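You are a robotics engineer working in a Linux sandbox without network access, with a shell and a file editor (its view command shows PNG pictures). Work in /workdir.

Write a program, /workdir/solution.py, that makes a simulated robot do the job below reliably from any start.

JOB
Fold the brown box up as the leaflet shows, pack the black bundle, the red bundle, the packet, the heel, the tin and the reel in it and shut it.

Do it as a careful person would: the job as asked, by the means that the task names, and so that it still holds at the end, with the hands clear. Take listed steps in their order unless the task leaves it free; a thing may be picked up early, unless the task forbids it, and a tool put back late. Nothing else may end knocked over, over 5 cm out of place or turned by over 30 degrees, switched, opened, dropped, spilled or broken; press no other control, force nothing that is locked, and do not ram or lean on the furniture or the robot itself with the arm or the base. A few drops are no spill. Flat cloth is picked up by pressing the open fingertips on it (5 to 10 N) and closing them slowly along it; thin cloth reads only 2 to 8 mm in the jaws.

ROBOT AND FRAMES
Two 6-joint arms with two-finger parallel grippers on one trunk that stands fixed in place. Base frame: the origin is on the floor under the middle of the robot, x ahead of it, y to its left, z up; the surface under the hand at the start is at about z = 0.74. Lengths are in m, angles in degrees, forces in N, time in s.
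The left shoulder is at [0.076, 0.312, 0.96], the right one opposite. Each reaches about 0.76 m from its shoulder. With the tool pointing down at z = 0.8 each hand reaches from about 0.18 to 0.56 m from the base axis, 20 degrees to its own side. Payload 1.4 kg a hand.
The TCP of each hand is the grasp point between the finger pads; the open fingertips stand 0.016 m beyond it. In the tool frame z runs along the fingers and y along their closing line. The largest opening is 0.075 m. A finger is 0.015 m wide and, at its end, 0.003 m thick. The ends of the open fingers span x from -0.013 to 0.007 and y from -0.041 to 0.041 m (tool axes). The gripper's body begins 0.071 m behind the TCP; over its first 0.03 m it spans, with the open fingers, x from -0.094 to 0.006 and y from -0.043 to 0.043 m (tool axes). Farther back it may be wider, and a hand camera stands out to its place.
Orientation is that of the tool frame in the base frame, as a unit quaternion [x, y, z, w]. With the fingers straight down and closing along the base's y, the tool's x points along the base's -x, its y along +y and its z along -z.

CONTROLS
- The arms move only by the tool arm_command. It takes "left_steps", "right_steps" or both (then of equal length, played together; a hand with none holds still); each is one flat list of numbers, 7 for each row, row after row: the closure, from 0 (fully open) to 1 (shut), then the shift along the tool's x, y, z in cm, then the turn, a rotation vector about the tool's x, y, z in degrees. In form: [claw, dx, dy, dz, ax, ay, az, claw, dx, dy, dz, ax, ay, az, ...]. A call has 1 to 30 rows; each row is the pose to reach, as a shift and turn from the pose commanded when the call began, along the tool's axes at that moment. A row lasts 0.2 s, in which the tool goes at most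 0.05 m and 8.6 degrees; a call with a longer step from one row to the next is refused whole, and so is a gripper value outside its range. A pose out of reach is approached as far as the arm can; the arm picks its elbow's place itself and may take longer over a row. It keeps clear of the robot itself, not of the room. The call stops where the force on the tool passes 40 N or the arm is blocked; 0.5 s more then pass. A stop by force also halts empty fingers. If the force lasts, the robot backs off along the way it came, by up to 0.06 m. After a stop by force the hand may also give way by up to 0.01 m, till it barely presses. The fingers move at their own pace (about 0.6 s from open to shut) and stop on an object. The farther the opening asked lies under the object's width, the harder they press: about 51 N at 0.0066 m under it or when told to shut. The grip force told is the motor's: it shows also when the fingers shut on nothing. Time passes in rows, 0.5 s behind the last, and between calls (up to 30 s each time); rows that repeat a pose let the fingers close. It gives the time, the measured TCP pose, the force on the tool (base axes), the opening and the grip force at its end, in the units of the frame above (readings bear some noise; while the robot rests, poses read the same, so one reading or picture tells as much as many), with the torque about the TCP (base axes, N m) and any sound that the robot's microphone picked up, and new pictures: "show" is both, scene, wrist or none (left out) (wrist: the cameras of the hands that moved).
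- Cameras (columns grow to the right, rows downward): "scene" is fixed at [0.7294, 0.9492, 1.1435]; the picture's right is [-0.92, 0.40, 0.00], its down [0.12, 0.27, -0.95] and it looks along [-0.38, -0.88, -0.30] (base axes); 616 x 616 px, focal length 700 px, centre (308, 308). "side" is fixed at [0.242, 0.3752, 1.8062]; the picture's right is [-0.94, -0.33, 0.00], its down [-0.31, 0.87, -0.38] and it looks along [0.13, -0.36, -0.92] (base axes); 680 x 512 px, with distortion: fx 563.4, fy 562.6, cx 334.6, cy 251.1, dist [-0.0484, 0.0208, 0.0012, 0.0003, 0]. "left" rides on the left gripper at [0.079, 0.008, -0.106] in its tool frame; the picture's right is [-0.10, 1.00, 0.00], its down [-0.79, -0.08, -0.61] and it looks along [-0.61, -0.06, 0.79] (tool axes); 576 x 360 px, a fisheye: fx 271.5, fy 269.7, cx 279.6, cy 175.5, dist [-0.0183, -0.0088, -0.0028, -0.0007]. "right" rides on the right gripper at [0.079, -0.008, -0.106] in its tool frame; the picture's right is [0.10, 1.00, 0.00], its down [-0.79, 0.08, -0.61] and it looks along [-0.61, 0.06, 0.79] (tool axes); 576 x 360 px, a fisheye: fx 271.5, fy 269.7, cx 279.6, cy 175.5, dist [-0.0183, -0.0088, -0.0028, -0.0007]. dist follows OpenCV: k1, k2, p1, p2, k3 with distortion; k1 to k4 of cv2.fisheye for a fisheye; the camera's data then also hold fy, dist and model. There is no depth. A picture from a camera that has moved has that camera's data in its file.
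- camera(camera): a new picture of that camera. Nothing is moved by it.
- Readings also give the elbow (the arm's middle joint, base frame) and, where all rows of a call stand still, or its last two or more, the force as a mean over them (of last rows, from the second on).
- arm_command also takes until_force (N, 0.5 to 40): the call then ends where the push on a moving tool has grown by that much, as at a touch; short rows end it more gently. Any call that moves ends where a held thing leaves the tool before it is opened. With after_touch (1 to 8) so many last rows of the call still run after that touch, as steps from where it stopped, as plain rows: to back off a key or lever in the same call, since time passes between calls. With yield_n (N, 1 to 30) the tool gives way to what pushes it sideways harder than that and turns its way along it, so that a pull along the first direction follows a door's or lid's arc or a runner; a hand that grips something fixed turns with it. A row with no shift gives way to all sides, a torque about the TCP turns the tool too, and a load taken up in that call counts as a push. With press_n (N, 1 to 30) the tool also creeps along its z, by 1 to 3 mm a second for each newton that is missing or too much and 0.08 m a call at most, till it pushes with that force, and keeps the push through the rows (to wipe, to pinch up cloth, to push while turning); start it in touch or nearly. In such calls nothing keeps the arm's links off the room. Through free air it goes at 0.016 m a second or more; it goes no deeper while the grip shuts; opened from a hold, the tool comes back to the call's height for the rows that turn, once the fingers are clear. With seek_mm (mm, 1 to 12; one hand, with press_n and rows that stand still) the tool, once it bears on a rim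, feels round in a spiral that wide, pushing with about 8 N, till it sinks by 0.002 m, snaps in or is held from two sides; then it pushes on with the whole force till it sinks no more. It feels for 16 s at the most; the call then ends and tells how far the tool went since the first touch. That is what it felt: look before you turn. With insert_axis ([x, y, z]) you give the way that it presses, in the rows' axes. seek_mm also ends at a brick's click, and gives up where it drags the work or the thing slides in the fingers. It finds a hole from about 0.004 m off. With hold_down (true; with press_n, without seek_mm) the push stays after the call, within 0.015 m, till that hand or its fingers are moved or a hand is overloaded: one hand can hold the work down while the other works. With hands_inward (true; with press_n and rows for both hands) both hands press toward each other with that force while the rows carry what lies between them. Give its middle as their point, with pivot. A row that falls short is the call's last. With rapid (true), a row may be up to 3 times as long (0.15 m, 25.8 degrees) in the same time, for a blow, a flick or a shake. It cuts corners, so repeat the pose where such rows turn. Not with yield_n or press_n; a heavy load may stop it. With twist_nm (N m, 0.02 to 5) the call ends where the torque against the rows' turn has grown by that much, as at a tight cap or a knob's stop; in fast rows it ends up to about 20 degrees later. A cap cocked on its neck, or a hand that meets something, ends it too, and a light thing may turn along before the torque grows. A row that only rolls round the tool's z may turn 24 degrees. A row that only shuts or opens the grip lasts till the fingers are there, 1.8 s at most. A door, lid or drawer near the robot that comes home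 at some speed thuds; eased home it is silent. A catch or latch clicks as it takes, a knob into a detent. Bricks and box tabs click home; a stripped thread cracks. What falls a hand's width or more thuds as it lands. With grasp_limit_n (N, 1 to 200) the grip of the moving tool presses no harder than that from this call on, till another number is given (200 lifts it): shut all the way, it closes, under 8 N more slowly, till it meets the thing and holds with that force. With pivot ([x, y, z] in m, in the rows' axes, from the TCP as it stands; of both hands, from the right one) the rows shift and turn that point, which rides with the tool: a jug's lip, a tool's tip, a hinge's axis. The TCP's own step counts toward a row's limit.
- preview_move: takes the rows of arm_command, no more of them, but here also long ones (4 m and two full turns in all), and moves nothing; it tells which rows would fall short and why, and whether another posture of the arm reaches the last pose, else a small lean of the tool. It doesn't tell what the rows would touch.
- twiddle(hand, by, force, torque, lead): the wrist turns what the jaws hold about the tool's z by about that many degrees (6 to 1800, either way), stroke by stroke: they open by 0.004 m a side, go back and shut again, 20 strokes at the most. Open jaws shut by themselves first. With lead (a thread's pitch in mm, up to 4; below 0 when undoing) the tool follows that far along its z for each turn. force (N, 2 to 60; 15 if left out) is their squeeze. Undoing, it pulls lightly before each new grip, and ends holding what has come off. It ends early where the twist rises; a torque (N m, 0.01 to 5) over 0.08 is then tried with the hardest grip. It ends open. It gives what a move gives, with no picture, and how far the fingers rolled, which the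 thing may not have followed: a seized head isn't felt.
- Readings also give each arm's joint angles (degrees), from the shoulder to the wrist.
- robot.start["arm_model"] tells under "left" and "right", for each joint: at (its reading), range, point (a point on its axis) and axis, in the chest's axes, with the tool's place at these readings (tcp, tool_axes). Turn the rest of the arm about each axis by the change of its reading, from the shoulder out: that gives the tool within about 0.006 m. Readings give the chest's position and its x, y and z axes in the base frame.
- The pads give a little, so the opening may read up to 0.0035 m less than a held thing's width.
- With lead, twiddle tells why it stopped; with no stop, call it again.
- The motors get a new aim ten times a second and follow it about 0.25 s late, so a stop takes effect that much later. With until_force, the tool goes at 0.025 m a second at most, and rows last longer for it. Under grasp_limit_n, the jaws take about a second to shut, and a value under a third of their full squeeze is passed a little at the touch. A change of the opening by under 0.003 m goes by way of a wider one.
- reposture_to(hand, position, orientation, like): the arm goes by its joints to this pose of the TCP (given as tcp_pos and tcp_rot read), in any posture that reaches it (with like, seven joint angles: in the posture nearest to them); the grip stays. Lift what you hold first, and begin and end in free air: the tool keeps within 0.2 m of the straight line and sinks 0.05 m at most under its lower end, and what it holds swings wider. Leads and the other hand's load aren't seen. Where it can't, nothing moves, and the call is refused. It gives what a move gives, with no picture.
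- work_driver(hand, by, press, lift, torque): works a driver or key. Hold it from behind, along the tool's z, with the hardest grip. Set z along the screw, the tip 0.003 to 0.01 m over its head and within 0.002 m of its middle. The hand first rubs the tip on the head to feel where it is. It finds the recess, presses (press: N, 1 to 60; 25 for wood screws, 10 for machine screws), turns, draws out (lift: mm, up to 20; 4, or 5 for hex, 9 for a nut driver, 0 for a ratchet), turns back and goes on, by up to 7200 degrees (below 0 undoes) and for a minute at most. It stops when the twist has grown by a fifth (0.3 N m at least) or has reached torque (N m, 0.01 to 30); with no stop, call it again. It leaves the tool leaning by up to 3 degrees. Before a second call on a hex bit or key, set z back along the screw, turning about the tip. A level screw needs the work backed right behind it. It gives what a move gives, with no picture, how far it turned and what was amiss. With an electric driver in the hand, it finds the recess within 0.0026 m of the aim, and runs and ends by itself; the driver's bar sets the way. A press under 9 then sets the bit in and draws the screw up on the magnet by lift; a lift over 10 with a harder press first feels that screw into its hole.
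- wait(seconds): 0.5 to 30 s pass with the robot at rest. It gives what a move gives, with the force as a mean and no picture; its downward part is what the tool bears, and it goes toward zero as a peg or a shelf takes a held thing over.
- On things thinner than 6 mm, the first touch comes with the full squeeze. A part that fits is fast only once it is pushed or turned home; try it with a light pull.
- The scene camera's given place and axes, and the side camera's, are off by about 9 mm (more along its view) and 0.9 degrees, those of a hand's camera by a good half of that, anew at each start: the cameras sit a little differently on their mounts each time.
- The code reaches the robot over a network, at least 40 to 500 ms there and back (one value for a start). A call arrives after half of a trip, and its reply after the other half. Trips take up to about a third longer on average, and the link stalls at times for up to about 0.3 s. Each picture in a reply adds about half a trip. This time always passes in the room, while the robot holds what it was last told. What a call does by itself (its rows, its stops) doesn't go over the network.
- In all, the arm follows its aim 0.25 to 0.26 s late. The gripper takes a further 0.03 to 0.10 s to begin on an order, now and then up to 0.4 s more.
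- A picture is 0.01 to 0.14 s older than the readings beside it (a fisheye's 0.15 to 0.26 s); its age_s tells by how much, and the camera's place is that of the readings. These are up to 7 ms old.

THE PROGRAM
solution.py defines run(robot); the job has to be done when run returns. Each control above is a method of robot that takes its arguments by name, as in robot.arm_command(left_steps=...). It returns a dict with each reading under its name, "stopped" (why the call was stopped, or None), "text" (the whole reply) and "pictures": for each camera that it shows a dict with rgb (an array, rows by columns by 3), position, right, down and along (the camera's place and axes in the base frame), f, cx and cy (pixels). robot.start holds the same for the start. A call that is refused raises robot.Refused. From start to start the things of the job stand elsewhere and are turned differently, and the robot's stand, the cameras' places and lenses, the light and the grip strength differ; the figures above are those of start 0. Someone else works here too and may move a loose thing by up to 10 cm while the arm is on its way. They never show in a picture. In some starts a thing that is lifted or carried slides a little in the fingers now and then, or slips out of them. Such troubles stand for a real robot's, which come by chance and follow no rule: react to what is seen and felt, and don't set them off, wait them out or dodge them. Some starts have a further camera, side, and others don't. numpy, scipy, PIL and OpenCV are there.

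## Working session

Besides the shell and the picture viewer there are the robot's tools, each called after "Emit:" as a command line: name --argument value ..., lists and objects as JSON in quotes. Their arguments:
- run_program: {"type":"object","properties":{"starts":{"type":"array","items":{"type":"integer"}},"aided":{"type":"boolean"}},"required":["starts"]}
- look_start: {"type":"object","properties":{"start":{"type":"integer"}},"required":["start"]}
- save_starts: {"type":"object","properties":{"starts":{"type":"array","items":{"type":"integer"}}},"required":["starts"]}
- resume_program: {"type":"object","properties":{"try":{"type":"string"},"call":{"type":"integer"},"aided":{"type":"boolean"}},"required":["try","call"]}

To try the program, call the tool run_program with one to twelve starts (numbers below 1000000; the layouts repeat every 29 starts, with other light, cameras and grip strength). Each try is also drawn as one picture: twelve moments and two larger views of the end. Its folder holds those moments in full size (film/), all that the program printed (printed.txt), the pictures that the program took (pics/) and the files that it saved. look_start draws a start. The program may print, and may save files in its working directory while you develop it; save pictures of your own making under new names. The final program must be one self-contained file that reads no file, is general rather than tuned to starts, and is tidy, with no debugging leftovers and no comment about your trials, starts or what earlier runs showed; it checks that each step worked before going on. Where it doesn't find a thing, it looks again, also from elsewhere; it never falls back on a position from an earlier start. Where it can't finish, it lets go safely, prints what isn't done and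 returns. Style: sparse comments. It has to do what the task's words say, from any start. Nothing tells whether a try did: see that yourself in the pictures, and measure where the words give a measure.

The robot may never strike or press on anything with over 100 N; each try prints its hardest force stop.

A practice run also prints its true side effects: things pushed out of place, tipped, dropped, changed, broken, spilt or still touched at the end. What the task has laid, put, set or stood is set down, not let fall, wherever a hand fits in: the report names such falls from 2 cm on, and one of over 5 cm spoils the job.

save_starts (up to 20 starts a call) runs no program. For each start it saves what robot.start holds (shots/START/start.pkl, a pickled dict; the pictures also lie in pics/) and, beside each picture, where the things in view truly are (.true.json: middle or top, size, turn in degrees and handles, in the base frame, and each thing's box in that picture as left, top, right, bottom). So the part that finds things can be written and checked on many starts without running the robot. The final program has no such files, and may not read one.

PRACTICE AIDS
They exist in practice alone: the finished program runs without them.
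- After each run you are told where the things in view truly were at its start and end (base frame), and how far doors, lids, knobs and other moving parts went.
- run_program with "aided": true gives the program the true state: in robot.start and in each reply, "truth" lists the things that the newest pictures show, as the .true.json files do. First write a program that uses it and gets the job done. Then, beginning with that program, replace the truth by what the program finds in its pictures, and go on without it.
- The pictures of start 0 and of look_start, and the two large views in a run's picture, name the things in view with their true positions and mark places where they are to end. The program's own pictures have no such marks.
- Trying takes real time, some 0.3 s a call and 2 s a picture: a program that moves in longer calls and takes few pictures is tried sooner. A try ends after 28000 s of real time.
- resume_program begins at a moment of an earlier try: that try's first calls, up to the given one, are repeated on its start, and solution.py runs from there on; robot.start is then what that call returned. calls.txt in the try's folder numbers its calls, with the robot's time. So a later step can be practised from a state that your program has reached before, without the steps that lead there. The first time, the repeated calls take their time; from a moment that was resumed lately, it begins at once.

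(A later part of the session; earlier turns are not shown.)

```bash
cd /workdir && cat src/h_fold.py
```

```text
# ---- folding

SIDE_LEANS = leans((90, 10, 45, 180), (135, 10, 25, 180))
EAR_LEANS = {"front": leans((0, -13, 44, 95), (25, -5, 40, 92), (45, 6, 34, 90), (90, 12, 10, 80), (150, 8, -12, 80)),
             "back": leans((0, 0, 28, 180), (90, -6, 5, 180), (150, -3, -10, 160))}
SIDE_FOLD = {"left": 147, "right": 138}
EAR_FOLDS = {"front": ((-122, 128), 146), "back": ((122, 128), 158)}
EARS = {"front": 76, "back": 85}                        # flatter ears jam their wall
ROLL_LEAN = lean(0, 25, 90)
EDGE_GRIPS = {"wing": ((244, 128), (-0.6, -1), (-1, 0)), "flap": ((301, 36), (-1, -0.6), (0, 1))}


class Folder(Worker):
    """Card springs back by some 40 %, so every crease is folded well past the angle at which it is to rest."""
    home = grip = None

    def pinch_ear(self, hand):
        """Tries to grip the flat back ear across its width, one finger in the slit beside it."""
        H, gap = self.hands[hand], 58

        def spot(z):
            return self.at(hand, [96, 103, z], *lean(25, 0.5), TIP - Y * gap / 2)

        self.travel(hand, spot(16), gap, height=20 if apart(H.goal, spot(16))[0] < 60 else 110)
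        self.aim(hand)
        self.go(hand, Step(spot(8), gap, pace=4))
        self.aim(hand)
        self.attempt(hand, Step(spot(0), pace=3), Step(spot(0), push=-8 * Z, rows=2))
        for opening, rows in ((53, 1), (49, 1), (45.7, 1), (42.5, 3), (39, 1)):
            self.attempt(hand, Step(None, opening, push=-8 * Z, rows=rows))
        if H.gap > 41.3:
            self.attempt(hand, Step(None, 30, push=-6 * Z, rows=2), Step(pose(Z) @ H.T, rows=2))
        return H.gap > 41

    def side_up(self, hand):
        H, name, other = self.hands[hand], hand + " side", OTHER[hand]
        self.hold(other, 0, 65, 18, 25)
        self.aim()
        for _ in range(8):
            if self.angles[name] > 10:
                break
            if self.pinch_ear(hand):
                crease = apply(self.frame(hand), MIRROR[hand] * [0, 106.5, MID])
                path = [about(crease, SIDE[hand] * self.box[:3, 0], a) @ H.T for a in (8, 16, 24, 32, 40, 48, 30)]
                self.attempt(hand, *[Step(T, pace=4) for T in path])
                self.let_go(hand, 52, 30)
                self.expect(12, {name: 15})
                self.aim()
            else:
                self.let_up(hand, 14)
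        else:
            raise Failed("the side wall stayed flat")

        def under(out):
            return pose(self.way(hand, out * Y)) @ self.against(hand, name, {}, (10, 147), *SIDE_LEANS(0), 2)[0]

        self.travel(hand, pose(4 * Z) @ under(22), 0, height=70)
        self.aim()
        self.rig.move(**{hand: [Step(under(18), pace=4), Step(under(0), pace=5)],
                         other: [Step(push=self.way(hand, [0, 3.5, -21]), rows=2)]})
        self.push_over(hand, name, (10, 142), SIDE_LEANS, SIDE_FOLD[hand], 7, 60, 20)
        self.expect(10, {name: 84})
        self.expect(10, {f"{hand} {which} ear": -5 for which in EARS})
        self.let_up(hand, 50)
        self.park(hand)
        self.let_up(other)

    def ear_in(self, hand, which):
        name, wall, leaning = f"{hand} {which} ear", hand + " side", EAR_LEANS[which]
        spot, end = EAR_FOLDS[which]
        dwell = 15 if which == "back" or self.angles[name] > 30 else 0
        T = self.against(hand, name, {}, spot, *leaning(self.angles[name]), 16)[0]
        self.travel(hand, pose(self.way(hand, rot(X, self.angles[wall]) @ Y * 40)) @ T, 0, height=80)
        self.aim()
        side = self.angles[wall]
        self.go(hand, Step(self.against(hand, name, {}, spot, *leaning(self.angles[name]), 16)[0], pace=10))
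        self.push_over(hand, name, spot, leaning, end, 1.3, 55, dwell,
                       lambda a: {wall: min(side + np.interp(a, [0, 10, 40, 90, 150], [0, 18, 18, 4, -3]),
                                           np.interp(a, [35, 70], [87, 77]))})
        self.expect(14, {name: 0.56 * end})
        self.expect(7, {wall: side - 4})
        self.let_up(hand, 45)

    def ears_out(self, hand):
        """The ears of one side that are still in the way of their wall."""
        return [w for w, least in EARS.items() if self.angles[f"{hand} {w} ear"] < least and self.angles[w] < 20]

    def ears_in(self, hand):
        self.hold(OTHER[hand], 112, 42, 19, 22)
        for which in self.ears_out(hand):
            self.ear_in(hand, which)
        self.park(hand)
        self.let_up(OTHER[hand], 60)

    def take_wall(self, hand):
        """Grips a side wall deep down and stands it upright."""
        H, name = self.hands[hand], hand + " side"

        def at(least=0.0):
            return self.grip_on(hand, name, {name: max(least, self.angles[name])}, (26, 121), (0.14, -1), (-1, 0))

        self.travel(hand, at() @ pose(-50 * Z), 30, height=125)
        self.aim()
        self.go(hand, Step(at(), pace=8), Step(at(), 0, rows=4))
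        self.check_grip(hand, 1, 5)
        self.go(hand, Step(at(86), pace=6))
        self.grip = inv(self.box) @ H.goal
        self.expect(4, {name: 86})

    def check_grip(self, hand, least, most):
        if not least < self.hands[hand].gap < most:
            raise Failed(f"the {hand} hand missed its grip")

    def raise_front(self, hand):
        """Lifts the nose of the box for the hand to grip the front strip, and lowers it while the strip is held up."""
        other, y = OTHER[hand], 10

        def held(lift, back, front, bend, force):
            self.box = self.home @ about(318.7 * X, Y, lift) @ about(79 * X, Y, back)
            T = self.grip_on(hand, "inner", dict(front=front, top=bend / 2, inner=bend / 2), (-157, y), (1, -0.47), (0, 1))
            push = rot(Y, lift + back + front) @ Z * force
            return Step(T, push=push, pace=12), Step(self.box @ self.grip, push=-push - Z * force, pace=12)

        def under(back, front, force, away=0.0):
            self.box = self.home @ about(79 * X, Y, back)
            T, normal = self.against(hand, "inner", dict(front=front, top=0, inner=0), (-160, y),
                                     rot(Y, -back) @ lean(6, 25)[0], Y, away)
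            return Step(T, push=normal * force, pace=8), Step(self.box @ self.grip, push=-Z * 2.5 * force, pace=8)

        def both(at, keys):
            self.rig.move(**dict(zip((hand, other), zip(*(at(*key) for key in keys)))))

        self.offset[hand] = np.eye(4)
        if self.angles["front"] < 35:
            self.go(other, held(0, 5, 0, 0, 0)[1], held(14, 10, 0, 0, 0)[1])
            straight, T = (held(14, 10, self.angles["front"], bend, 0)[0].T for bend in (0, 20))
            self.travel(hand, pose(-40 * straight[:3, 2]) @ T, 66, height=215, pace=14)
            self.go(hand, Step(T, pace=12), Step(T, 0, rows=5))
            self.check_grip(hand, 1, 5)
            both(held, between([(14, 10, 0, 20, 0), (10, 11, 22, 18, 3), (0, 13, 66, 12, 3), (0, 12, 92, 10, 3)], 4))
            both(held, [(0, 14, 60, 4, 0)])
            self.let_go(hand, 30, 40)
            self.go(hand, Step(under(14, 46, 0, 9)[0].T @ pose(-45 * Z), 0, pace=15))
        else:
            self.go(other, under(14, 0, 0)[1])
            self.travel(hand, under(14, self.angles["front"], 0, 9)[0].T @ pose(-45 * Z), 0, height=160)
        self.go(hand, Step(under(14, max(46, self.angles["front"]), 0, 9)[0].T, pace=10))
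        both(under, np.linspace((14, max(52, self.angles["front"]), 1), (0, 78, 3), 4))
        self.expect(6, dict(front=74, top=3, inner=3))

    def pin_wall(self, hand):
        """Stands the gripped wall upright and presses it on the table."""
        turn = about(apply(self.box, MIRROR[hand] * [0, 106.5, MID]), SIDE[hand] * self.box[:3, 0], 4)
        self.go(hand, Step(turn @ self.hands[hand].goal, pace=5), Step(None, push=-22 * Z, rows=3))

    def curled(self):
        return self.angles["top"] + self.angles["inner"] > 50

    def roll_front(self, hand, y=15):
        """Rolls the inner wall over the ears with the far finger; the near one backs the front wall at the end."""
        H, total = self.hands[hand], min(120, self.angles["top"] + self.angles["inner"])

        def spot(total, front=90):
            top = min(86, total * 0.8)
            F = frames(dict(front=front, top=top, inner=total - top))["inner"]
            P = apply(F, [-134.8 - np.interp(total, [0, 40, 90, 130, 180], [39, 40, 41, 38, 34]), y, 0])
            return P - X * np.interp(total, [0, 15, 90, 130], [5, 3, 1.5, 0]), F[:3, 2]

        def step(total, force, slack, rows, front=90):
            P, normal = spot(total, front)
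            gap = np.clip((45 if total < 90 else spot(total)[0][0] + 80.5) + slack, 0, 75)
            push = self.way(hand, normal * force * [1 if total < 90 else 0.3, 1, 1])
            return Step(self.at(hand, P, *ROLL_LEAN, TIP + Y * gap / 2), gap, push, pace=6, rows=rows)

        if self.curled():                               # left so by an earlier attempt
            first = step(total, 0, 24, 1, self.angles["front"])
            self.travel(hand, pose(self.way(hand, [-15, 0, 22])) @ first.T, first.gap, height=130)
            self.aim()
            self.go(hand, *[step(total, 3, 24, 2, a) for a in np.linspace(self.angles["front"], 90, 4)])
        else:
            for a in np.linspace(self.angles["front"], 90, 3)[1:]:
                T, normal = self.against(hand, "inner", dict(front=a), (-166, y), *ROLL_LEAN)
                self.go(hand, Step(T, push=normal * 3, pace=6))
        self.go(hand, step(total, 3, 10, 6))
        self.expect(3, dict(front=90))
        self.expect(40, dict(top=50, inner=10))
        path, force, stuck = np.array([spot(t)[0] for t in range(181)]), 5.0, 0
        for _ in range(45):
            aim = min(total + 20, 140)
            self.go(hand, step(aim, force, np.interp(aim, [110, 140], [10, 3]), 2))
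            total = np.linalg.norm((path - self.where(hand, TIP + Y * H.gap / 2))[:, ::2], axis=1).argmin()
            force, stuck = np.clip(force + (aim - total - 4) * 0.15, 3, 16), stuck + (force == 16)
            if total > 130:
                break
            if stuck > 2:                               # let an ear that was swung inward spring back
                self.go(hand, step(total, 1, 10, 2), step(70, 1, 10, 4), step(70, 1, 10, 4))
                total, force, stuck = 75, 6.0, 0
        else:
            raise Failed("the inner wall does not pass the ears")
        self.expect(3, {f"{h} side": 89 for h in HANDS} | {f"{h} front ear": 90 for h in HANDS})

    def latch_front(self, hand, y=15):
        """Squeezes the double wall low down, where its tabs don't jam, and wipes it downward till they click home."""
        H = self.hands[hand]

        def at(gap, z, down=0.0):
            return Step(self.at(hand, [max(gap, 8) / 2 - 80, y, z], *ROLL_LEAN), gap, -down * Z, pace=6, rows=3)

        for _ in range(5):
            for down in (4, 8, 12):
                self.attempt(hand, at(29, 12, down))
                if self.where(hand)[2] < 16:
                    break
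            self.attempt(hand, at(21, 13), at(12, 14), at(0, 14, -2))
            self.check_grip(hand, 5, 25)
            light = H.gap - 0.8
            for down in (8, 14, 20, 26):
                if self.rig.clicks < 2 and light < 11 and self.where(hand)[2] > 8:
                    self.attempt(hand, Step(None, light, push=-down * Z, rows=3))
            if self.rig.clicks >= 2:
                return self.expect(4, dict(top=80, inner=100))
        raise Failed("the tabs did not click")

    def front_up(self):
        self.take_wall("right")
        if not self.curled():
            self.raise_front("left")
        self.pin_wall("right")
        self.aim(scan=["front"])
        if self.angles["front"] < (35 if self.curled() else 55):
            raise Failed("the front wall did not rise")
        self.roll_front("left")
        self.latch_front("left")
        self.attempt("left", Step(None, 24, rows=2))
        self.go("left", Step(self.at("left", [-76, 15, 80], *ROLL_LEAN), pace=12))
        self.let_go("right")

    def take_front(self, hand, low=26):
        """Grips the front wall, leaning out of the other hand's way."""
        def at(z):
            return self.at(hand, [-75.7, 80, z], *lean(0, 44, 90))

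        self.travel(hand, at(71), 40, height=90)
        self.aim()
        self.go(hand, Step(at(71), pace=10), Step(at(low), pace=10), Step(at(low), 0, rows=4))
        self.check_grip(hand, 6, 13)
        self.aim()
        self.grip = inv(self.frame(hand)) @ self.hands[hand].T

    def placed(self, hand, x=0.0, y=0.0, yaw=0.0):
        return on_table(self.home[0, 3] + x, 0.3 * self.home[1, 3] + SIDE[hand] * y, SIDE[hand] * yaw)

    def loading(self, hand):
        """Where the box stands while this hand packs it: with its lid swung to the other side."""
        return self.placed("left", *{"left": (-5, -15, -25), "right": (45, 0, 28)}[hand])

    def shift_box(self, hand, target):
        """Slides the box by the hand that grips it."""
        T = target @ self.grip
        self.go(hand, Step(self.hands[hand].T, rows=2), Step(T, pace=7), Step(T, push=-4 * Z, rows=2))
        self.box = target

    def edge_pose(self, hand, panel, back, lid, fold):
        return self.grip_on(hand, panel, {"back": back, "lid": lid, panel: fold}, *EDGE_GRIPS[panel.split()[-1]])

    def take_edge(self, hand, panel, height, tipped=False):
        """Grips a wing or the flap, with the jaws turned a little the way it is to fold."""
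        def at(away):
            now = self.angles["back"], self.angles["lid"]
            straight, T = (self.edge_pose(hand, panel, *now, self.angles[panel] + a) for a in (0, 28))
            return pose(-away * straight[:3, 2]) @ T

        self.travel(hand, at(40), 70, height=height)
        self.aim(tipped=tipped)
        self.go(hand, Step(at(40), pace=10), Step(at(0), pace=10), Step(at(0), 0, rows=5))
        self.check_grip(hand, 1, 5)
        self.expect(40, {panel: self.angles[panel] + 28})

    def carry(self, hand, panel, *keys):
        """Leads a gripped panel through rows of: box x, y and yaw, back wall, lid, fold. The other hand leads the box."""
        B = inv(self.placed(hand)) @ self.box
        now = B[0, 3], SIDE[hand] * B[1, 3], SIDE[hand] * heading(B[:3, 0]), *map(self.angles.get, ("back", "lid", panel))
        steps, holds = [], []
        for a, b in zip((now, *keys), keys):
            for key in between([a, b], int(np.abs(np.subtract(b, a)).max() / 8) + 1):
                self.box = self.placed(hand, *key[:3])
                steps.append(Step(self.edge_pose(hand, panel, *key[3:]), pace=16))
                holds.append(Step(self.box @ self.grip, push=-4 * Z, pace=16))
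        self.rig.move(**{hand: steps, OTHER[hand]: holds})
        self.angles.update(zip(("back", "lid", panel), keys[-1][3:]))

    def back_up(self, hand):
        """The other hand tips the box for this one to take its wing, and lowers it while the lid is drawn upright."""
        other, first, wing = OTHER[hand], flat(self.box), hand + " wing"

        def at(yaw, tip, start=self.placed(hand)):
            turn = about(apply(start, -79 * X), Z, SIDE[hand] * yaw)
            return pose([yaw / 3, 0, min(tip / 2, 6)]) @ turn @ start @ about(-79 * X, Y, -tip)

        self.go(other, *[Step(at(34 * (t - 0.3) / 0.7, 30 * t, blend(first, self.placed(hand), t)) @ self.grip, pace=14)
                         for t in (0.3, 0.65, 1)])
        self.box = at(34, 30)
        self.expect(2.5, {n: self.angles[n] for n in ("back", "lid", "flap")})
        self.take_edge(hand, wing, 150, tipped=True)
        off, steps, holds = self.box @ inv(at(34, 30)), [], []
        for t, back, lid, force in zip((0.2, 0.4, 0.6, 0.8, 1, 1, 1, 1), (14, 28, 42, 56, 70, 85, 98, 108),
                                       (-2, -4, -6, -8, -10, -13, -16, -18), (1.3, 2, 2.4, 2.7, 3, 4, 5, 5.5)):
            B = at(34 - 14 * back / 108, 30 * (1 - t))
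            self.box = blend(off @ B, B, t)
            push = self.box[:3, :3] @ rot(Y, -back) @ Z * force
            steps.append(Step(self.edge_pose(hand, wing, back, lid, 28), push=push, pace=16))
            holds.append(Step(B @ self.grip, push=-push / 2 - 14 * t * t * Z, pace=16))
        self.rig.move(**{hand: steps, other: holds})
        self.rig.move(**{hand: [Step(self.edge_pose(hand, wing, 60, 0, 28), pace=16)],
                         other: [Step(B @ self.grip, push=-5 * Z)]})
        self.expect(25, dict(back=60, lid=0))

    def wing_in(self, hand):
        other, wing, first = OTHER[hand], hand + " wing", self.angles["back"] < 20
        self.take_front(other)
        if first:
            self.back_up(hand)
        else:
            self.shift_box(other, self.placed(hand, -5, 0, 12))
            self.take_edge(hand, wing, 170)
        self.carry(hand, wing, (5, 0, 0, 45, 62 if first else 45, max(50, self.angles[wing])), (30, 10, -18, 45, 45, 120),
                   (45, 20, -30, 45, 54, 167))
        self.rig.wait(30)
        self.carry(hand, wing, (25, 10, -18, 42, 36, 120), (5, 0, -5, 40, 32, 92))
        self.let_go(hand, 40)
        self.expect(8, {"back": 35, "lid": 18, wing: 87})
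        self.park(hand)
        self.shift_box(other, self.placed(hand))
        self.let_go(other, 40)

    def flap_in(self):
        self.take_front("right")
        self.shift_box("right", self.placed("left", -40, 0, 36))
        self.take_edge("left", "flap", 200)
        self.carry("left", "flap", (-10, 0, 15, 20, 8, 144))
        self.rig.wait(30)
        self.carry("left", "flap", (-5, 0, 15, 34, 16, 78))
        self.let_go("left", 40)
        self.expect(8, dict(back=27, lid=18, flap=70))
        self.park("left")
        self.shift_box("right", self.placed("left", 10))
        self.let_go("right", 40)
```

```bash
cd /workdir && cat src/i_pack.py src/j_job.py
```

```text
# ---- moving the things and the blank

GRASP = np.array([-1.0, 0.0, 14.5])
SLOTS = {"packet": (-24, 70, 180), "black bundle": (2, 24, 180), "reel": (36, 72, 90),
         "red bundle": (2, -20, 180), "tin": (30, -69, -90), "heel": (-29, -68, -90)}
# Rectangles of the box frame that the blank and the low grippers need: x from and to, half width.
BLANK = [(-183, 300, 102), (280, 320, 92), (-136, 134, 157), (100, 262, 145)]
FOLDED = [(-96, 250, 124)]
INSIDE = [(-62, 70, 95)]
NEEDED = [(-140, 150, 160), (-140, -100, 180), (-15, 55, 242), (70, 150, 180)]
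NEEDED_BY_TALL = [(-165, -105, 318), (-165, -25, 250), (-15, 105, 275)]


def beyond(rectangles, P):
    """How far points lie outside all of these rectangles; below zero inside."""
    x0, x1, half = np.array(rectangles, float).T
    d = np.stack([np.maximum(x0 - P[..., :1], P[..., :1] - x1), np.abs(P[..., 1:2]) - half])
    return (np.linalg.norm(np.maximum(d, 0), axis=0) + np.minimum(d.max(0), 0)).min(-1)


class Packer(Folder):
    def __init__(self, robot):
        super().__init__(robot)
        self.places, self.loose = {}, list(SLOTS)
        self.middle = self.edge = None

    def on_the_table(self, p):
        return self.edge - 40 < p[0] < self.edge + 620 and abs(p[1] - self.middle) < TABLE_HALF + 5

    def locate(self, names, pictures, least=0.5):
        for name in names:
            self.places[name] = find_thing(THINGS[name], pictures, self.on_the_table, least)

    def find(self, names, pictures=()):
        """Finds things, looking from more and more places, at last down into the box."""
        self.locate(names, pictures)
        for poses in (SURVEY[1:], SEARCH + SURVEY):
            lost = [name for name in names if self.places[name] is None]
            if lost:
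                self.park()
                self.locate(lost, self.survey(poses))
        for hand in HANDS:
            lost = [name for name in names if self.places[name] is None]
            if lost and self.walled():
                self.travel(hand, self.at(hand, [40, 15, 150], *lean(5, 0, 180)), 75, height=170)
                self.locate(lost, [self.picture(hand)], 0.35)
                self.park(hand)

    def glance(self, hand, name):
        """Looks for a thing near its last place, if need be also from the side, and for its neighbours."""
        last = self.places[name][:3, 3]

        def near(p):
            return np.linalg.norm(p - last) < 130 and self.on_the_table(p)

        for aside in (False, True):
            if aside:
                self.go(hand, Step(self.eased(hand, pose([10, 45 * SIDE[hand], 15]) @ self.hands[hand].goal), pace=20))
            picture = self.picture(hand)
            self.places[name] = find_thing(THINGS[name], [picture], near, 0.35)
            for other in self.loose:
                if other != name and self.hand_for(other) == hand:
                    T = find_thing(THINGS[other], [picture], near, 0.6)
                    self.places[other] = self.places[other] if T is None else T
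            if self.places[name] is not None:
                return True
        return False

    def walled(self):
        return self.angles["front"] > 70

    def in_box(self, name):
        T = self.places[name]
        return T is not None and self.walled() and (np.abs(apply(inv(self.box), T[:3, 3])[:2]) < [76, 103]).all()

    def hand_for(self, name):
        y = 0 if self.places[name] is None else self.places[name][1, 3] - self.box[1, 3]
        return "left" if (y if abs(y) > 110 else SLOTS[name][1]) > 0 else "right"

    def radius(self, hand, P):
        return np.linalg.norm((P - self.hands[hand].arm.points[0])[..., :2], axis=-1)

    def room(self, name, P):
        """How far points keep from the other things and from the box. The flat blank may be overlapped a little."""
        others = [-depth_in(THINGS[n].outline, apply(inv(T), P)) for n, T in self.places.items() if n != name and T is not None]
        P = apply(inv(self.box), P)
        box = -beyond(INSIDE, P) if self.in_box(name) else beyond(FOLDED if self.walled() else BLANK, P) + 16
        return np.min(others + [box], 0)

    def grasp(self, hand, name, T):
        """For a thing at T: the room that the jaws have, below zero if it can't be gripped, and the tool's heading."""
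        thing, p = THINGS[name], T[:3, 3]
        toward = heading(self.hands[hand].arm.points[0] - p)
        headings = [toward + wrap(heading(T[:3, 0]) - toward, 180)] if thing.period else \
            180 - SIDE[hand] * np.array([20, 45, 70, 0, 90, -25])
        options = [(min(10, self.room(name, apply(pose(p, rot(Z, a)), thing.jaws)).min()), a) for a in headings
                   if p[0] > np.interp(abs(wrap(a - 180)), [0, 30, 60, 90, 105], [292, 286, 254, 246, 266])
                   and 190 < self.radius(hand, p) < 478]
        return max(options, key=lambda option: option[0], default=(-20, None))

    def in_reach(self, hand, name):
        return self.places[name] is not None and self.grasp(hand, name, self.places[name])[0] > 0

    def drag_goal(self, hand, name):
        """The shift that brings a thing past its neighbours to where it can be gripped."""
        T = self.places[name]
        goals = np.array([(x, self.middle + y, TABLE) for x in range(270, 540, 12) for y in range(-294, 295, 12)])
        goals = goals[(self.radius(hand, goals) < 456) & (self.room(name, goals) > 20) & (goals[:, 0] > self.edge + 40)]

        def merit(goal):
            shift = goal - T[:3, 3]
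            room = self.room(name, apply(T, THINGS[name].body) + np.linspace(0.2, 1, 17)[:, None, None] * shift)
            grip = min(self.grasp(hand, name, pose(shift + x * X) @ T)[0] for x in (-15, 0))
            return (min(room.min(), 20) + 0.3 * min(room[-1].min(), 35) + 2 * grip - 0.06 * np.linalg.norm(shift)
                    + min(TABLE_HALF - 45 - abs(goal[1] - self.middle), 0))

        return max(goals[np.argsort(np.linalg.norm(goals - T[:3, 3], axis=1))[:250]], key=merit) - T[:3, 3]

    def fingertip(self, hand, tip):
        """The pose for pressing on a point. It leans only about the closing line, which keeps the pads lowest."""
        out, far = unit((tip - self.hands[hand].arm.points[0]) * [1, 1, 0]), self.radius(hand, tip)
        tilt = np.interp(far, [460, 555, 600, 640, 690], [0, 20, 30, 40, 50]) - 15 * ramp(tip[0], 330, 270)
        beyond_middle = min(7 * ramp(far, 560, 660), 699 - far - (tip[2] - TABLE - 20) / 3)
        return tool(tip + out * beyond_middle, rot(np.cross(out, Z), tilt) @ -Z, -out)

    def drag(self, hand, name):
        """Draws a thing into reach: a flat one under the shut fingers, one that would topple between the jaws."""
        H, thing = self.hands[hand], THINGS[name]
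        gripped = thing.height > 25

        def at(lift, shift=0.0):
            return self.fingertip(hand, self.places[name][:3, 3] + Z * (thing.height + lift) + shift)

        self.travel(hand, at(35 + 40 * self.in_box(name)), 66 * gripped, height=130)
        for _ in range(2):
            before = self.places[name]
            if not self.glance(hand, name) or self.in_reach(hand, name):
                return
            self.go(hand, Step(at(20 + 55 * self.in_box(name)), pace=12))
            if apart(before, self.places[name])[0] < 15:
                break
        shift, done = self.drag_goal(hand, name), 1
        if gripped:
            T = at(10 - thing.height)
            self.go(hand, Step(T, pace=8), Step(None, 0, rows=6), squeeze=20)
            self.check_grip(hand, 18, 65)
            self.go(hand, Step(pose(shift) @ T, pace=10))
            self.attempt(hand, Step(H.T, rows=2), Step(None, 60, rows=4), squeeze=200)
        else:
            self.go(hand, Step(at(0), pace=5), Step(at(-1), push=-4 * Z, rows=2))
            for done in np.linspace(0, 1, int(np.linalg.norm(shift) / 45) + 2):
                self.go(hand, Step(at(-1, done * shift), push=1.5 * min(1, 9 * done) * unit(shift) - 4 * Z, pace=10))
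                if H.tip[2] < TABLE + thing.height - 10:
                    break
        self.places[name] = pose(shift) @ self.places[name] if done == 1 else None
        self.let_up(hand, 55)

    def holds(self, hand):
        return self.hands[hand].gap > 18 and self.hands[hand].squeeze > 10

    def pick(self, hand, name, over):
        """Grips a thing and lifts it by `over`; gives how high the fingertips are when it stands. If the grip fails or
        turns slack, the thing is put back and the answer is None."""
        H, thing, boxed = self.hands[hand], THINGS[name], self.in_box(name)
        toward, hover = self.grasp(hand, name, self.places[name])[1], 55 + 35 * boxed

        def at(z):
            return tool(self.places[name][:3, 3] + z * Z, -Z, rot(Z, toward) @ X, GRASP)

        self.travel(hand, at(hover), min(75, thing.width + 28), height=130)
        for _ in range(4):
            before = at(hover)
            if not self.glance(hand, name) or not self.in_reach(hand, name):
                return None
            room, toward = self.grasp(hand, name, self.places[name])
            opening = min(75, thing.width + 12 + 1.6 * room)
            self.go(hand, Step(at(hover), opening, pace=20))
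            shift, turn = apart(before, at(hover))
            if shift < 8 and turn < 12:
                break
        self.go(hand, Step(at(2), pace=10), Step(at(0), push=-2 * Z, rows=2))
        felt = H.tip[2] - TABLE
        if felt < 12 + 18 * boxed:
            self.go(hand, Step(at(felt + 4), rows=2), Step(None, 0, rows=6), squeeze=35)
            height = H.tip[2] - TABLE - felt
            lifted = all(self.holds(hand) and self.attempt(hand, Step(at(felt + 4 + z), pace=9)) for z in (18, 40, over))
            if lifted and self.holds(hand):
                return height
            if H.gap > 18:
                self.attempt(hand, Step(at(felt + 4), pace=12))
            self.attempt(hand, Step(None, opening, rows=3), squeeze=200)
        self.let_up(hand, 50)
        return None

    def set_down(self, hand, name, target, height, over):
        """Carries the held thing `over` mm above the table to target(hand), and feels for a place where it stands."""
        H, goal = self.hands[hand], target(hand)

        def at(z, aside=(0, 0)):
            return tool(goal[:3, 3] + [*aside, height + z], -Z, goal[:3, 0], GRASP)

        self.travel(hand, at(over - 15), height=over + height + GRASP[2], pace=10)
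        if self.walled() and self.holds(hand):
            self.look(near=True)
            goal = target(hand)
        for aside in ((0, 0), (0, 7), (0, -7), (7, 0), (-7, 0), (0, 0)):
            self.check_grip(hand, 18, 65)
            self.go(hand, Step(at(max(28, H.tip[2] - TABLE - height - 3), aside), pace=8), Step(at(28, aside), pace=8),
                    Step(at(1, aside), pace=5), Step(at(0, aside), push=-1.5 * Z, rows=2))
            if H.tip[2] < goal[2, 3] + height + 11 or not self.holds(hand):
                break
        self.check_grip(hand, 18, 65)
        top = H.tip[2] - TABLE - height + THINGS[name].height
        self.attempt(hand, Step(H.T), Step(None, H.gap + 9, rows=3), squeeze=200)
        self.let_up(hand, over - 10)
        if top > 54:
            raise Failed(f"the {name} stands on something")
        return goal

    def bring(self, name, target, over=48):
        """Sets a thing down at target(hand), its foot there and the tool's x along that x; gives the hand or None."""
        for _ in range(8):
            if self.places[name] is None:
                self.find([name])
            if self.places[name] is None:
                break
            hand = self.hand_for(name)
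            self.park(OTHER[hand])
            try:
                if not self.in_reach(hand, name):
                    self.drag(hand, name)
                elif (height := self.pick(hand, name, over)) is not None:
                    self.places[name] = self.set_down(hand, name, target, height, over)
                    return hand
            except Failed:
                self.recover()
                self.look()
                self.places[name] = None
        return None

    def recover(self):
        """Takes the load off both hands, sets down what they carry, opens them and draws them back."""
        for hand, H in self.hands.items():
            self.attempt(hand, Step(H.T, rows=2))
        for hand, H in self.hands.items():
            for _ in range(30 * (H.claw > 0.9 and H.gap > 15)):
                if not self.attempt(hand, Step(pose(-6 * Z) @ H.goal, pace=3)) or H.T[2, 3] > H.goal[2, 3] + 6:
                    break
            if H.tip[2] < TABLE + 200 or H.claw > 0.9 and H.gap > 1:
                self.attempt(hand, Step(None, min(75, H.gap + 16) * (H.gap > 1), rows=3), squeeze=200)
                self.attempt(hand, Step(self.eased(hand, H.goal @ pose(-50 * Z)), pace=12))
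        self.park()

    def at_home(self, within=(15, 5)):
        return np.less(apart(self.box, self.home), within).all()

    def spot_for(self, hand, name):
        """A place for a thing that is in the way, or None if none is better than its own."""
        thing = THINGS[name]
        rim = thing.body * [1, 1, 0]

        def cost(P, margin):
            needed = beyond(NEEDED + NEEDED_BY_TALL * (thing.height > 25), apply(inv(self.home), P)).min(-1)
            swept = np.min([beyond(BLANK, apply(inv(blend(self.box, self.home, t)), P)).min(-1)
                            for t in np.linspace(0, 1, 6)], 0)
            near_edge = np.interp(P[..., 0].mean(-1) - self.edge, [100, 200], [1, 1 if self.at_home() else 0.08])
            return np.maximum(margin - needed, 0) + near_edge * np.maximum(margin - swept, 0)

        now = cost(apply(self.places[name], rim), 0)
        if now < 5:
            return None
        spots = np.array([on_table(x, y, yaw) for x in np.arange(max(self.edge + 25, 260), 560, 10)
                          for y in self.middle + SIDE[hand] * np.arange(90, TABLE_HALF - 17, 7)
                          for yaw in (180 - 70 * SIDE[hand], 180)[:1 + (x > 298)]])
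        P = np.array([apply(T, rim) for T in spots])
        jaws = np.array([apply(T, thing.jaws) for T in spots])
        room = np.minimum(self.room(name, P).min(1), self.room(name, jaws).min(1) + 5)
        reach = self.radius(hand, spots[:, :3, 3])
        free = (room > 22) & (reach > 205) & (reach < 465)
        total = cost(P, 5) + 0.1 * np.maximum(45 - room, 0) + 0.005 * np.abs(spots[:, :2, 3] - self.places[name][:2, 3]).sum(1)
        total += 0.1 * np.maximum(np.abs(spots[:, 1, 3] - self.middle) - TABLE_HALF + 50, 0) + 1e3 * ~free
        return spots[total.argmin()] if total.min() < now else None

    def slide_blank(self):
        """Slides the flat blank home under the fingertips. The hand with the longer way presses harder."""
        def at(hand, box, z=0):
            return self.fingertip(hand, apply(box, MIRROR[hand] * [104, 131, z]))

        for hand in HANDS:
            self.travel(hand, at(hand, self.box, 40), 0)
        for _ in range(6):
            self.look()
            if self.at_home((7, 2)):
                break
            first = flat(self.box)
            ways = {h: apart(at(h, first), at(h, self.home))[0] for h in HANDS}
            longest = max(ways.values())
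            path = [blend(first, self.home, t) for t in np.linspace(0, min(1, 90 / longest), int(min(longest, 90) / 12) + 2)[1:]]
            pushes = {h: -max(3, 11 * ways[h] / longest) * Z for h in HANDS}
            self.rig.move(**{h: [Step(at(h, first, 25), pace=12), Step(at(h, first, 1), pace=6),
                                 Step(at(h, first), push=pushes[h], rows=2)] for h in HANDS})
            for _ in range(4):
                self.rig.move(**{h: [Step(at(h, B), push=pushes[h]) for B in path] for h in HANDS})
                short = {h: (apply(at(h, path[-1]), TIP) - H.tip) * [1, 1, 0] for h, H in self.hands.items()}
                if max(map(np.linalg.norm, short.values())) < 3:
                    break
                for h, v in short.items():
                    pushes[h][:2] = np.clip(pushes[h] + 0.9 * v / self.hands[h].give(unit(v)), -7, 7)[:2]
                path = path[-1:] * 2
            self.box = path[-1]
            self.rig.move(**{h: [Step(push=-3 * Z, rows=2), Step(at(h, self.box, 40), pace=10)] for h in HANDS})

    def tidy(self, pictures=()):
        """Finds the loose things and sets aside those that are in the way."""
        self.find(self.loose, pictures)
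        seen = [name for name in self.loose if self.places[name] is not None and not self.in_box(name)]
        for name in sorted(seen, key=lambda n: self.places[n][0, 3]):
            spot = None if self.places[name] is None else self.spot_for(self.hand_for(name), name)
            if spot is not None:
                self.bring(name, lambda hand: spot)
        self.park()
        self.look()

    def prepare(self):
        """Brings the blank square in front of the robot, and the things out of its way."""
        pictures = self.calibrate()
        self.edge = apply(self.box, [(-181, 100, 0), (-181, -100, 0), (-135, 145, 0), (-135, -145, 0)])[:, 0].min()
        self.middle = table_middle(pictures, apply(self.box, 70 * X)[1])
        self.home = on_table(np.clip(self.edge + 95, 355, 362), np.clip(self.middle, -30, 30))
        for _ in range(6):
            self.tidy(pictures)
            if self.at_home():
                return
            try:
                self.slide_blank()
            except Failed:
                self.recover()
            pictures = self.survey(SURVEY[1:])
            self.look()
        raise Failed("the blank could not be put in place")

    def pack(self, name):
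        """Sets a thing in its place in the box. It counts as packed unless it is then seen somewhere else."""
        hand = self.bring(name, lambda hand: self.frame(hand) @ pose([*SLOTS[name][:2], 3], rot(Z, SLOTS[name][2])), 80)
        if hand:
            self.look()
            seen = self.glance(hand, name)
        if hand and not seen or self.in_box(name):
            self.loose.remove(name)
            self.places[name] = None


# ---- shutting the lid, and the job as a whole

LID_LEANS = leans((48, -8, 52, 180), (90, -10, 45, 180), (115, -6, 44, 170), (150, -8, 32, 110), (180, -5, 25, 100))


class Job(Packer):
    def __init__(self, robot):
        super().__init__(robot)
        self.load = dict.fromkeys(HANDS, 0.0)
        self.left_to_do = ["fold the box", "pack the things", "shut the lid"]

    def follow(self, **legs):
        """One short move of each hand named. A hand that falls short along its way leans harder the next time."""
        for hand, (_, _, bounds, _) in legs.items():
            self.load[hand] = np.clip(self.load[hand], *bounds)
        try:
            self.rig.move(**{h: [Step(T, 0, way * self.load[h] + drag, pace=8, rows=2)]
                             for h, (T, way, _, drag) in legs.items()})
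        except Stopped:
            self.load = {h: load / 2 for h, load in self.load.items()}
            return
        for hand, (T, way, bounds, _) in legs.items():
            H = self.hands[hand]
            self.load[hand] = np.clip(self.load[hand] + 0.7 * ((apply(T, TIP) - H.tip) @ way) / H.give(way), *bounds)

    def on_lid(self, back, lid, bounds=(0, 6), drag=1.0, away=0.0):
        """The left fingers push near the lid's crease, so that the back wall rises before the lid comes down."""
        spot = [np.interp(back + lid, [40, 100, 130], values) for values in ([200, 190, 173], [80, 55, 45])]
        T, normal = self.against("left", "lid", dict(back=back, lid=lid), spot, *LID_LEANS(back + lid), away)
        return T, normal, bounds, np.cross(normal, self.box[:3, 1]) * drag

    def in_front(self, x, z, most=7.0, y=-38, forward=21):
        return self.at("right", [x, y, z], *lean(forward, 15, 90)), self.box[:3, 0], (0, most), 0 * Z

    def on_flap(self, swing, flap, out=32.0, away=0.0):
        """The right fingertips `out` mm from the flap's crease. They push toward the lid's crease, so the lid stays up."""
        back = np.clip(self.angles["back"], 82, 90)
        T = self.against("right", "flap", dict(back=back, lid=swing - back, flap=flap), (277 + out, -38),
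                         *lean(29, 15, 90), away)[0]
        return T, unit(apply(self.frame("right"), [80, 38, 55]) - apply(T, TIP)), (0, 0 if away else 7), 0 * Z

    def swing(self):
        """How far the lid has turned from lying open; 180 when it is shut."""
        return self.angles["back"] + self.angles["lid"]

    def lower_lid(self):
        """Pushes the lid over till the wings are inside, with the right fingers before the box as a stop."""
        back, lid = self.angles["back"], self.angles["lid"]
        self.travel("right", self.in_front(-98, 85)[0], 0)
        self.travel("left", self.on_lid(back, lid, away=12)[0] @ pose(-58 * Z), 0, height=150)
        self.aim()
        self.rig.move(left=[Step(self.on_lid(back, lid, away=12)[0], pace=12)],
                      right=[Step(self.in_front(-92, 35)[0], pace=12)])
        self.load.update(left=0.5, right=0.0)
        keys = [(60, max(lid, 20) + 5, 0), (90, max(lid + 10, 33), 0), (93, 50, 0.5), (94, 57, 1)]
        keys = [(back, lid, 0)] + [key for key in keys[:-1] if key[0] + key[1] > back + lid + 8] + keys[-1:]
        for back, lid, drag in between(keys, 4):
            self.follow(left=self.on_lid(back, lid, drag=drag), right=self.in_front(-84, 35))
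        for x, z in ((-104, 45), (-108, 104)):
            self.follow(left=self.on_lid(90, 59), right=self.in_front(x, z, 0))
        self.expect(3, dict(back=88))
        self.expect(8, dict(lid=63))

    def bend_flap(self):
        """Bends the flap till it will clear the front wall; how far from its crease the fingertips are, or None."""
        self.aim(scan=["flap"])
        for i in range(6):
            swing = self.swing()
            if not 138 < swing < 165:
                raise Failed("the lid is not where the flap can be tucked")
            self.follow(left=self.on_lid(90, 60), right=self.on_flap(swing, self.angles["flap"], away=8))
            self.aim()
            if i and abs(self.swing() - swing) < 2 and swing > 149.5:
                break
        swing, first, load = self.swing(), self.angles["flap"], self.load["left"]
        for t in (0, 0.25, 0.5, 0.75, 1, 1):
            self.follow(left=self.on_lid(90, swing - 90, (load + 1.5 * t, 8)),
                        right=self.on_flap(swing - t, first + (108 - first) * t))
        self.expect(4, dict(back=89, lid=swing - 89))
        self.expect(3, dict(flap=102))
        self.aim()
        along, _, across = apply(inv(frames(self.angles)["lid"]), MIRROR["right"] * self.where("right")) - 277 * X
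        if along < 3 and 15 < across < 40 and self.swing() < 162:
            return np.hypot(along, across)
        for x in (-80, -108):
            self.follow(left=self.on_lid(90, 59, (0, load)), right=self.in_front(x, 104, 0))
        self.expect(15, dict(flap=78))

    def tuck_flap(self):
        """Lowers the lid and goes down with its flap behind the front wall."""
        self.stand(self.loading("right"), (15, 6))
        self.lower_lid()
        out = self.bend_flap() or self.bend_flap() or self.bend_flap()
        if not out:
            raise Failed("the flap could not be bent")
        bounds, last = (self.load["left"], 10), 180 - np.degrees(np.arcsin((out + 1) / 148.7))
        for swing in np.linspace(self.swing(), last, 8)[1:]:
            self.follow(left=self.on_lid(90, swing - 89, bounds), right=self.on_flap(swing, 110, out))
        self.follow(left=self.on_lid(90, last - 87, bounds), right=self.on_flap(last + 1, 110, out))
        for lid, x, z in ((82, -80, 56), (86, -100, 88), (89, -100, 88)):
            self.follow(left=self.on_lid(90, lid, bounds, 1.5), right=self.in_front(x, z, 0))
        self.let_go("left", 0, 50)
        self.expect(8, dict(back=87, lid=86))
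        self.expect(1, dict(flap=90))

    def press_lid(self):
        self.travel("right", self.in_front(-50, 85, y=58, forward=8)[0], 0)
        self.load["right"] = 0
        for z in (68, 55, 48, 44, 44):
            self.follow(right=(self.in_front(-50, z, y=58, forward=8)[0], -Z, (0, 12), 0 * Z))
        self.rig.wait(20)
        self.let_up("right", 60)
        self.rig.wait(20)
        self.expect(5, dict(back=87, lid=91))

    def ensure(self, what, done, act, *hinges):
        """Repeats an action till the pictures show that it has worked."""
        for again in range(4):
            if done():
                return
            try:
                if again and self.loose:
                    self.tidy()
                act()
            except Failed:
                self.recover()
                self.expect(25, {n: self.angles[n] for n in hinges})
            self.park()
            self.look(scan=hinges)
        if not done():
            raise Failed(what)

    def stand(self, target, within=(12, 5)):
        """Slides the box to a place, by the best hold that it offers."""
        def slide():
            raised = [hand for hand in HANDS if self.angles[hand + " side"] > 55]
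            if not raised:
                return self.slide_blank()
            hand = max(raised, key=lambda h: min(apply(B, MIRROR[h] * [-76, 200, 0])[0] for B in (self.box, target)))
            self.park(OTHER[hand])
            if self.latched() and apply(self.box, MIRROR[hand] * [-76, 130, 0])[0] > 240:
                self.take_front(hand, 31)
            else:
                self.take_wall(hand)
            self.shift_box(hand, target)
            self.let_go(hand, 40)

        self.ensure("the box could not be moved", lambda: np.less(apart(self.box, target), within).all(), slide)

    def latched(self):
        return self.rig.clicks >= 2 and self.angles["top"] + self.angles["inner"] > 160

    def fold_side(self, hand):
        def act():
            self.stand(self.home, (22, 7))
            self.side_up(hand)

        self.ensure(f"the {hand} side is not up", lambda: self.angles[hand + " side"] > 68, act, hand + " side")

    def fold_ears(self):
        for hand in HANDS[::-1]:
            def act():
                self.stand(self.home, (22, 7))
                self.ears_in(hand)

            self.ensure(f"the {hand} ears are not in", lambda: not self.ears_out(hand), act,
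                        *(f"{hand} {which} ear" for which in self.ears_out(hand)))

    def fold(self):
        def front():
            self.fold_ears()
            self.front_up()

        def wing(hand):
            self.fold_ears()
            self.wing_in(hand)

        for hand in HANDS:
            self.fold_side(hand)
        self.fold_ears()
        self.ensure("the front wall is not locked", self.latched, front, "front", "top", "inner")
        self.expect(1, dict(front=90, top=82, inner=98))
        for hand in HANDS[::-1]:
            self.ensure(f"the {hand} wing is not in", lambda: self.angles[hand + " wing"] > 80, lambda: wing(hand),
                        "back", "lid", hand + " wing")
        self.ensure("the flap is not in", lambda: self.angles["flap"] > 58, self.flap_in, "back", "lid", "flap")

    def fill(self):
        """Packs one side's things, the near ones first, then the other side's, and looks whether any is left."""
        for _ in range(3):
            for hand in HANDS:
                own = [name for name in self.loose if SLOTS[name][1] * SIDE[hand] > 0]
                while own:
                    self.stand(self.loading(hand), (25, 10))
                    own.sort(key=lambda name: not self.in_reach(self.hand_for(name), name))
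                    self.pack(own.pop(0))
                self.park()
            self.locate(SLOTS, self.survey(SURVEY[1:]))
            self.look()
            self.loose = [n for n, T in self.places.items() if (n in self.loose or T is not None) and not self.in_box(n)]
            self.places = {n: T if n in self.loose else None for n, T in self.places.items()}
            if all(T is None for T in self.places.values()):
                return
        raise Failed(f"these are not in the box: {', '.join(self.loose)}")

    def close(self):
        def shut():
            if self.swing() < 165:
                self.look(scan=["flap"])
                self.tuck_flap()
                self.park()
                self.look(scan=["back", "lid"])
            if self.swing() >= 165:
                self.press_lid()
            else:
                self.expect(25, dict(flap=60))

        self.ensure("the lid does not stay shut", lambda: self.swing() > 174, shut, "back", "lid")


def run(robot):
    job = Job(robot)
    try:
        job.prepare()
        for stage in (job.fold, job.fill, job.close):
            stage()
            job.left_to_do.pop(0)
        print(f"The box is shut, but I lost sight of: {', '.join(job.loose)}." if job.loose else
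              "The box is folded, packed and shut.")
    except Failed as problem:
        print(f"Stopped, because {problem}. Not done: {', '.join(job.left_to_do)}.")
        with suppress(Failed):
            job.recover()
```

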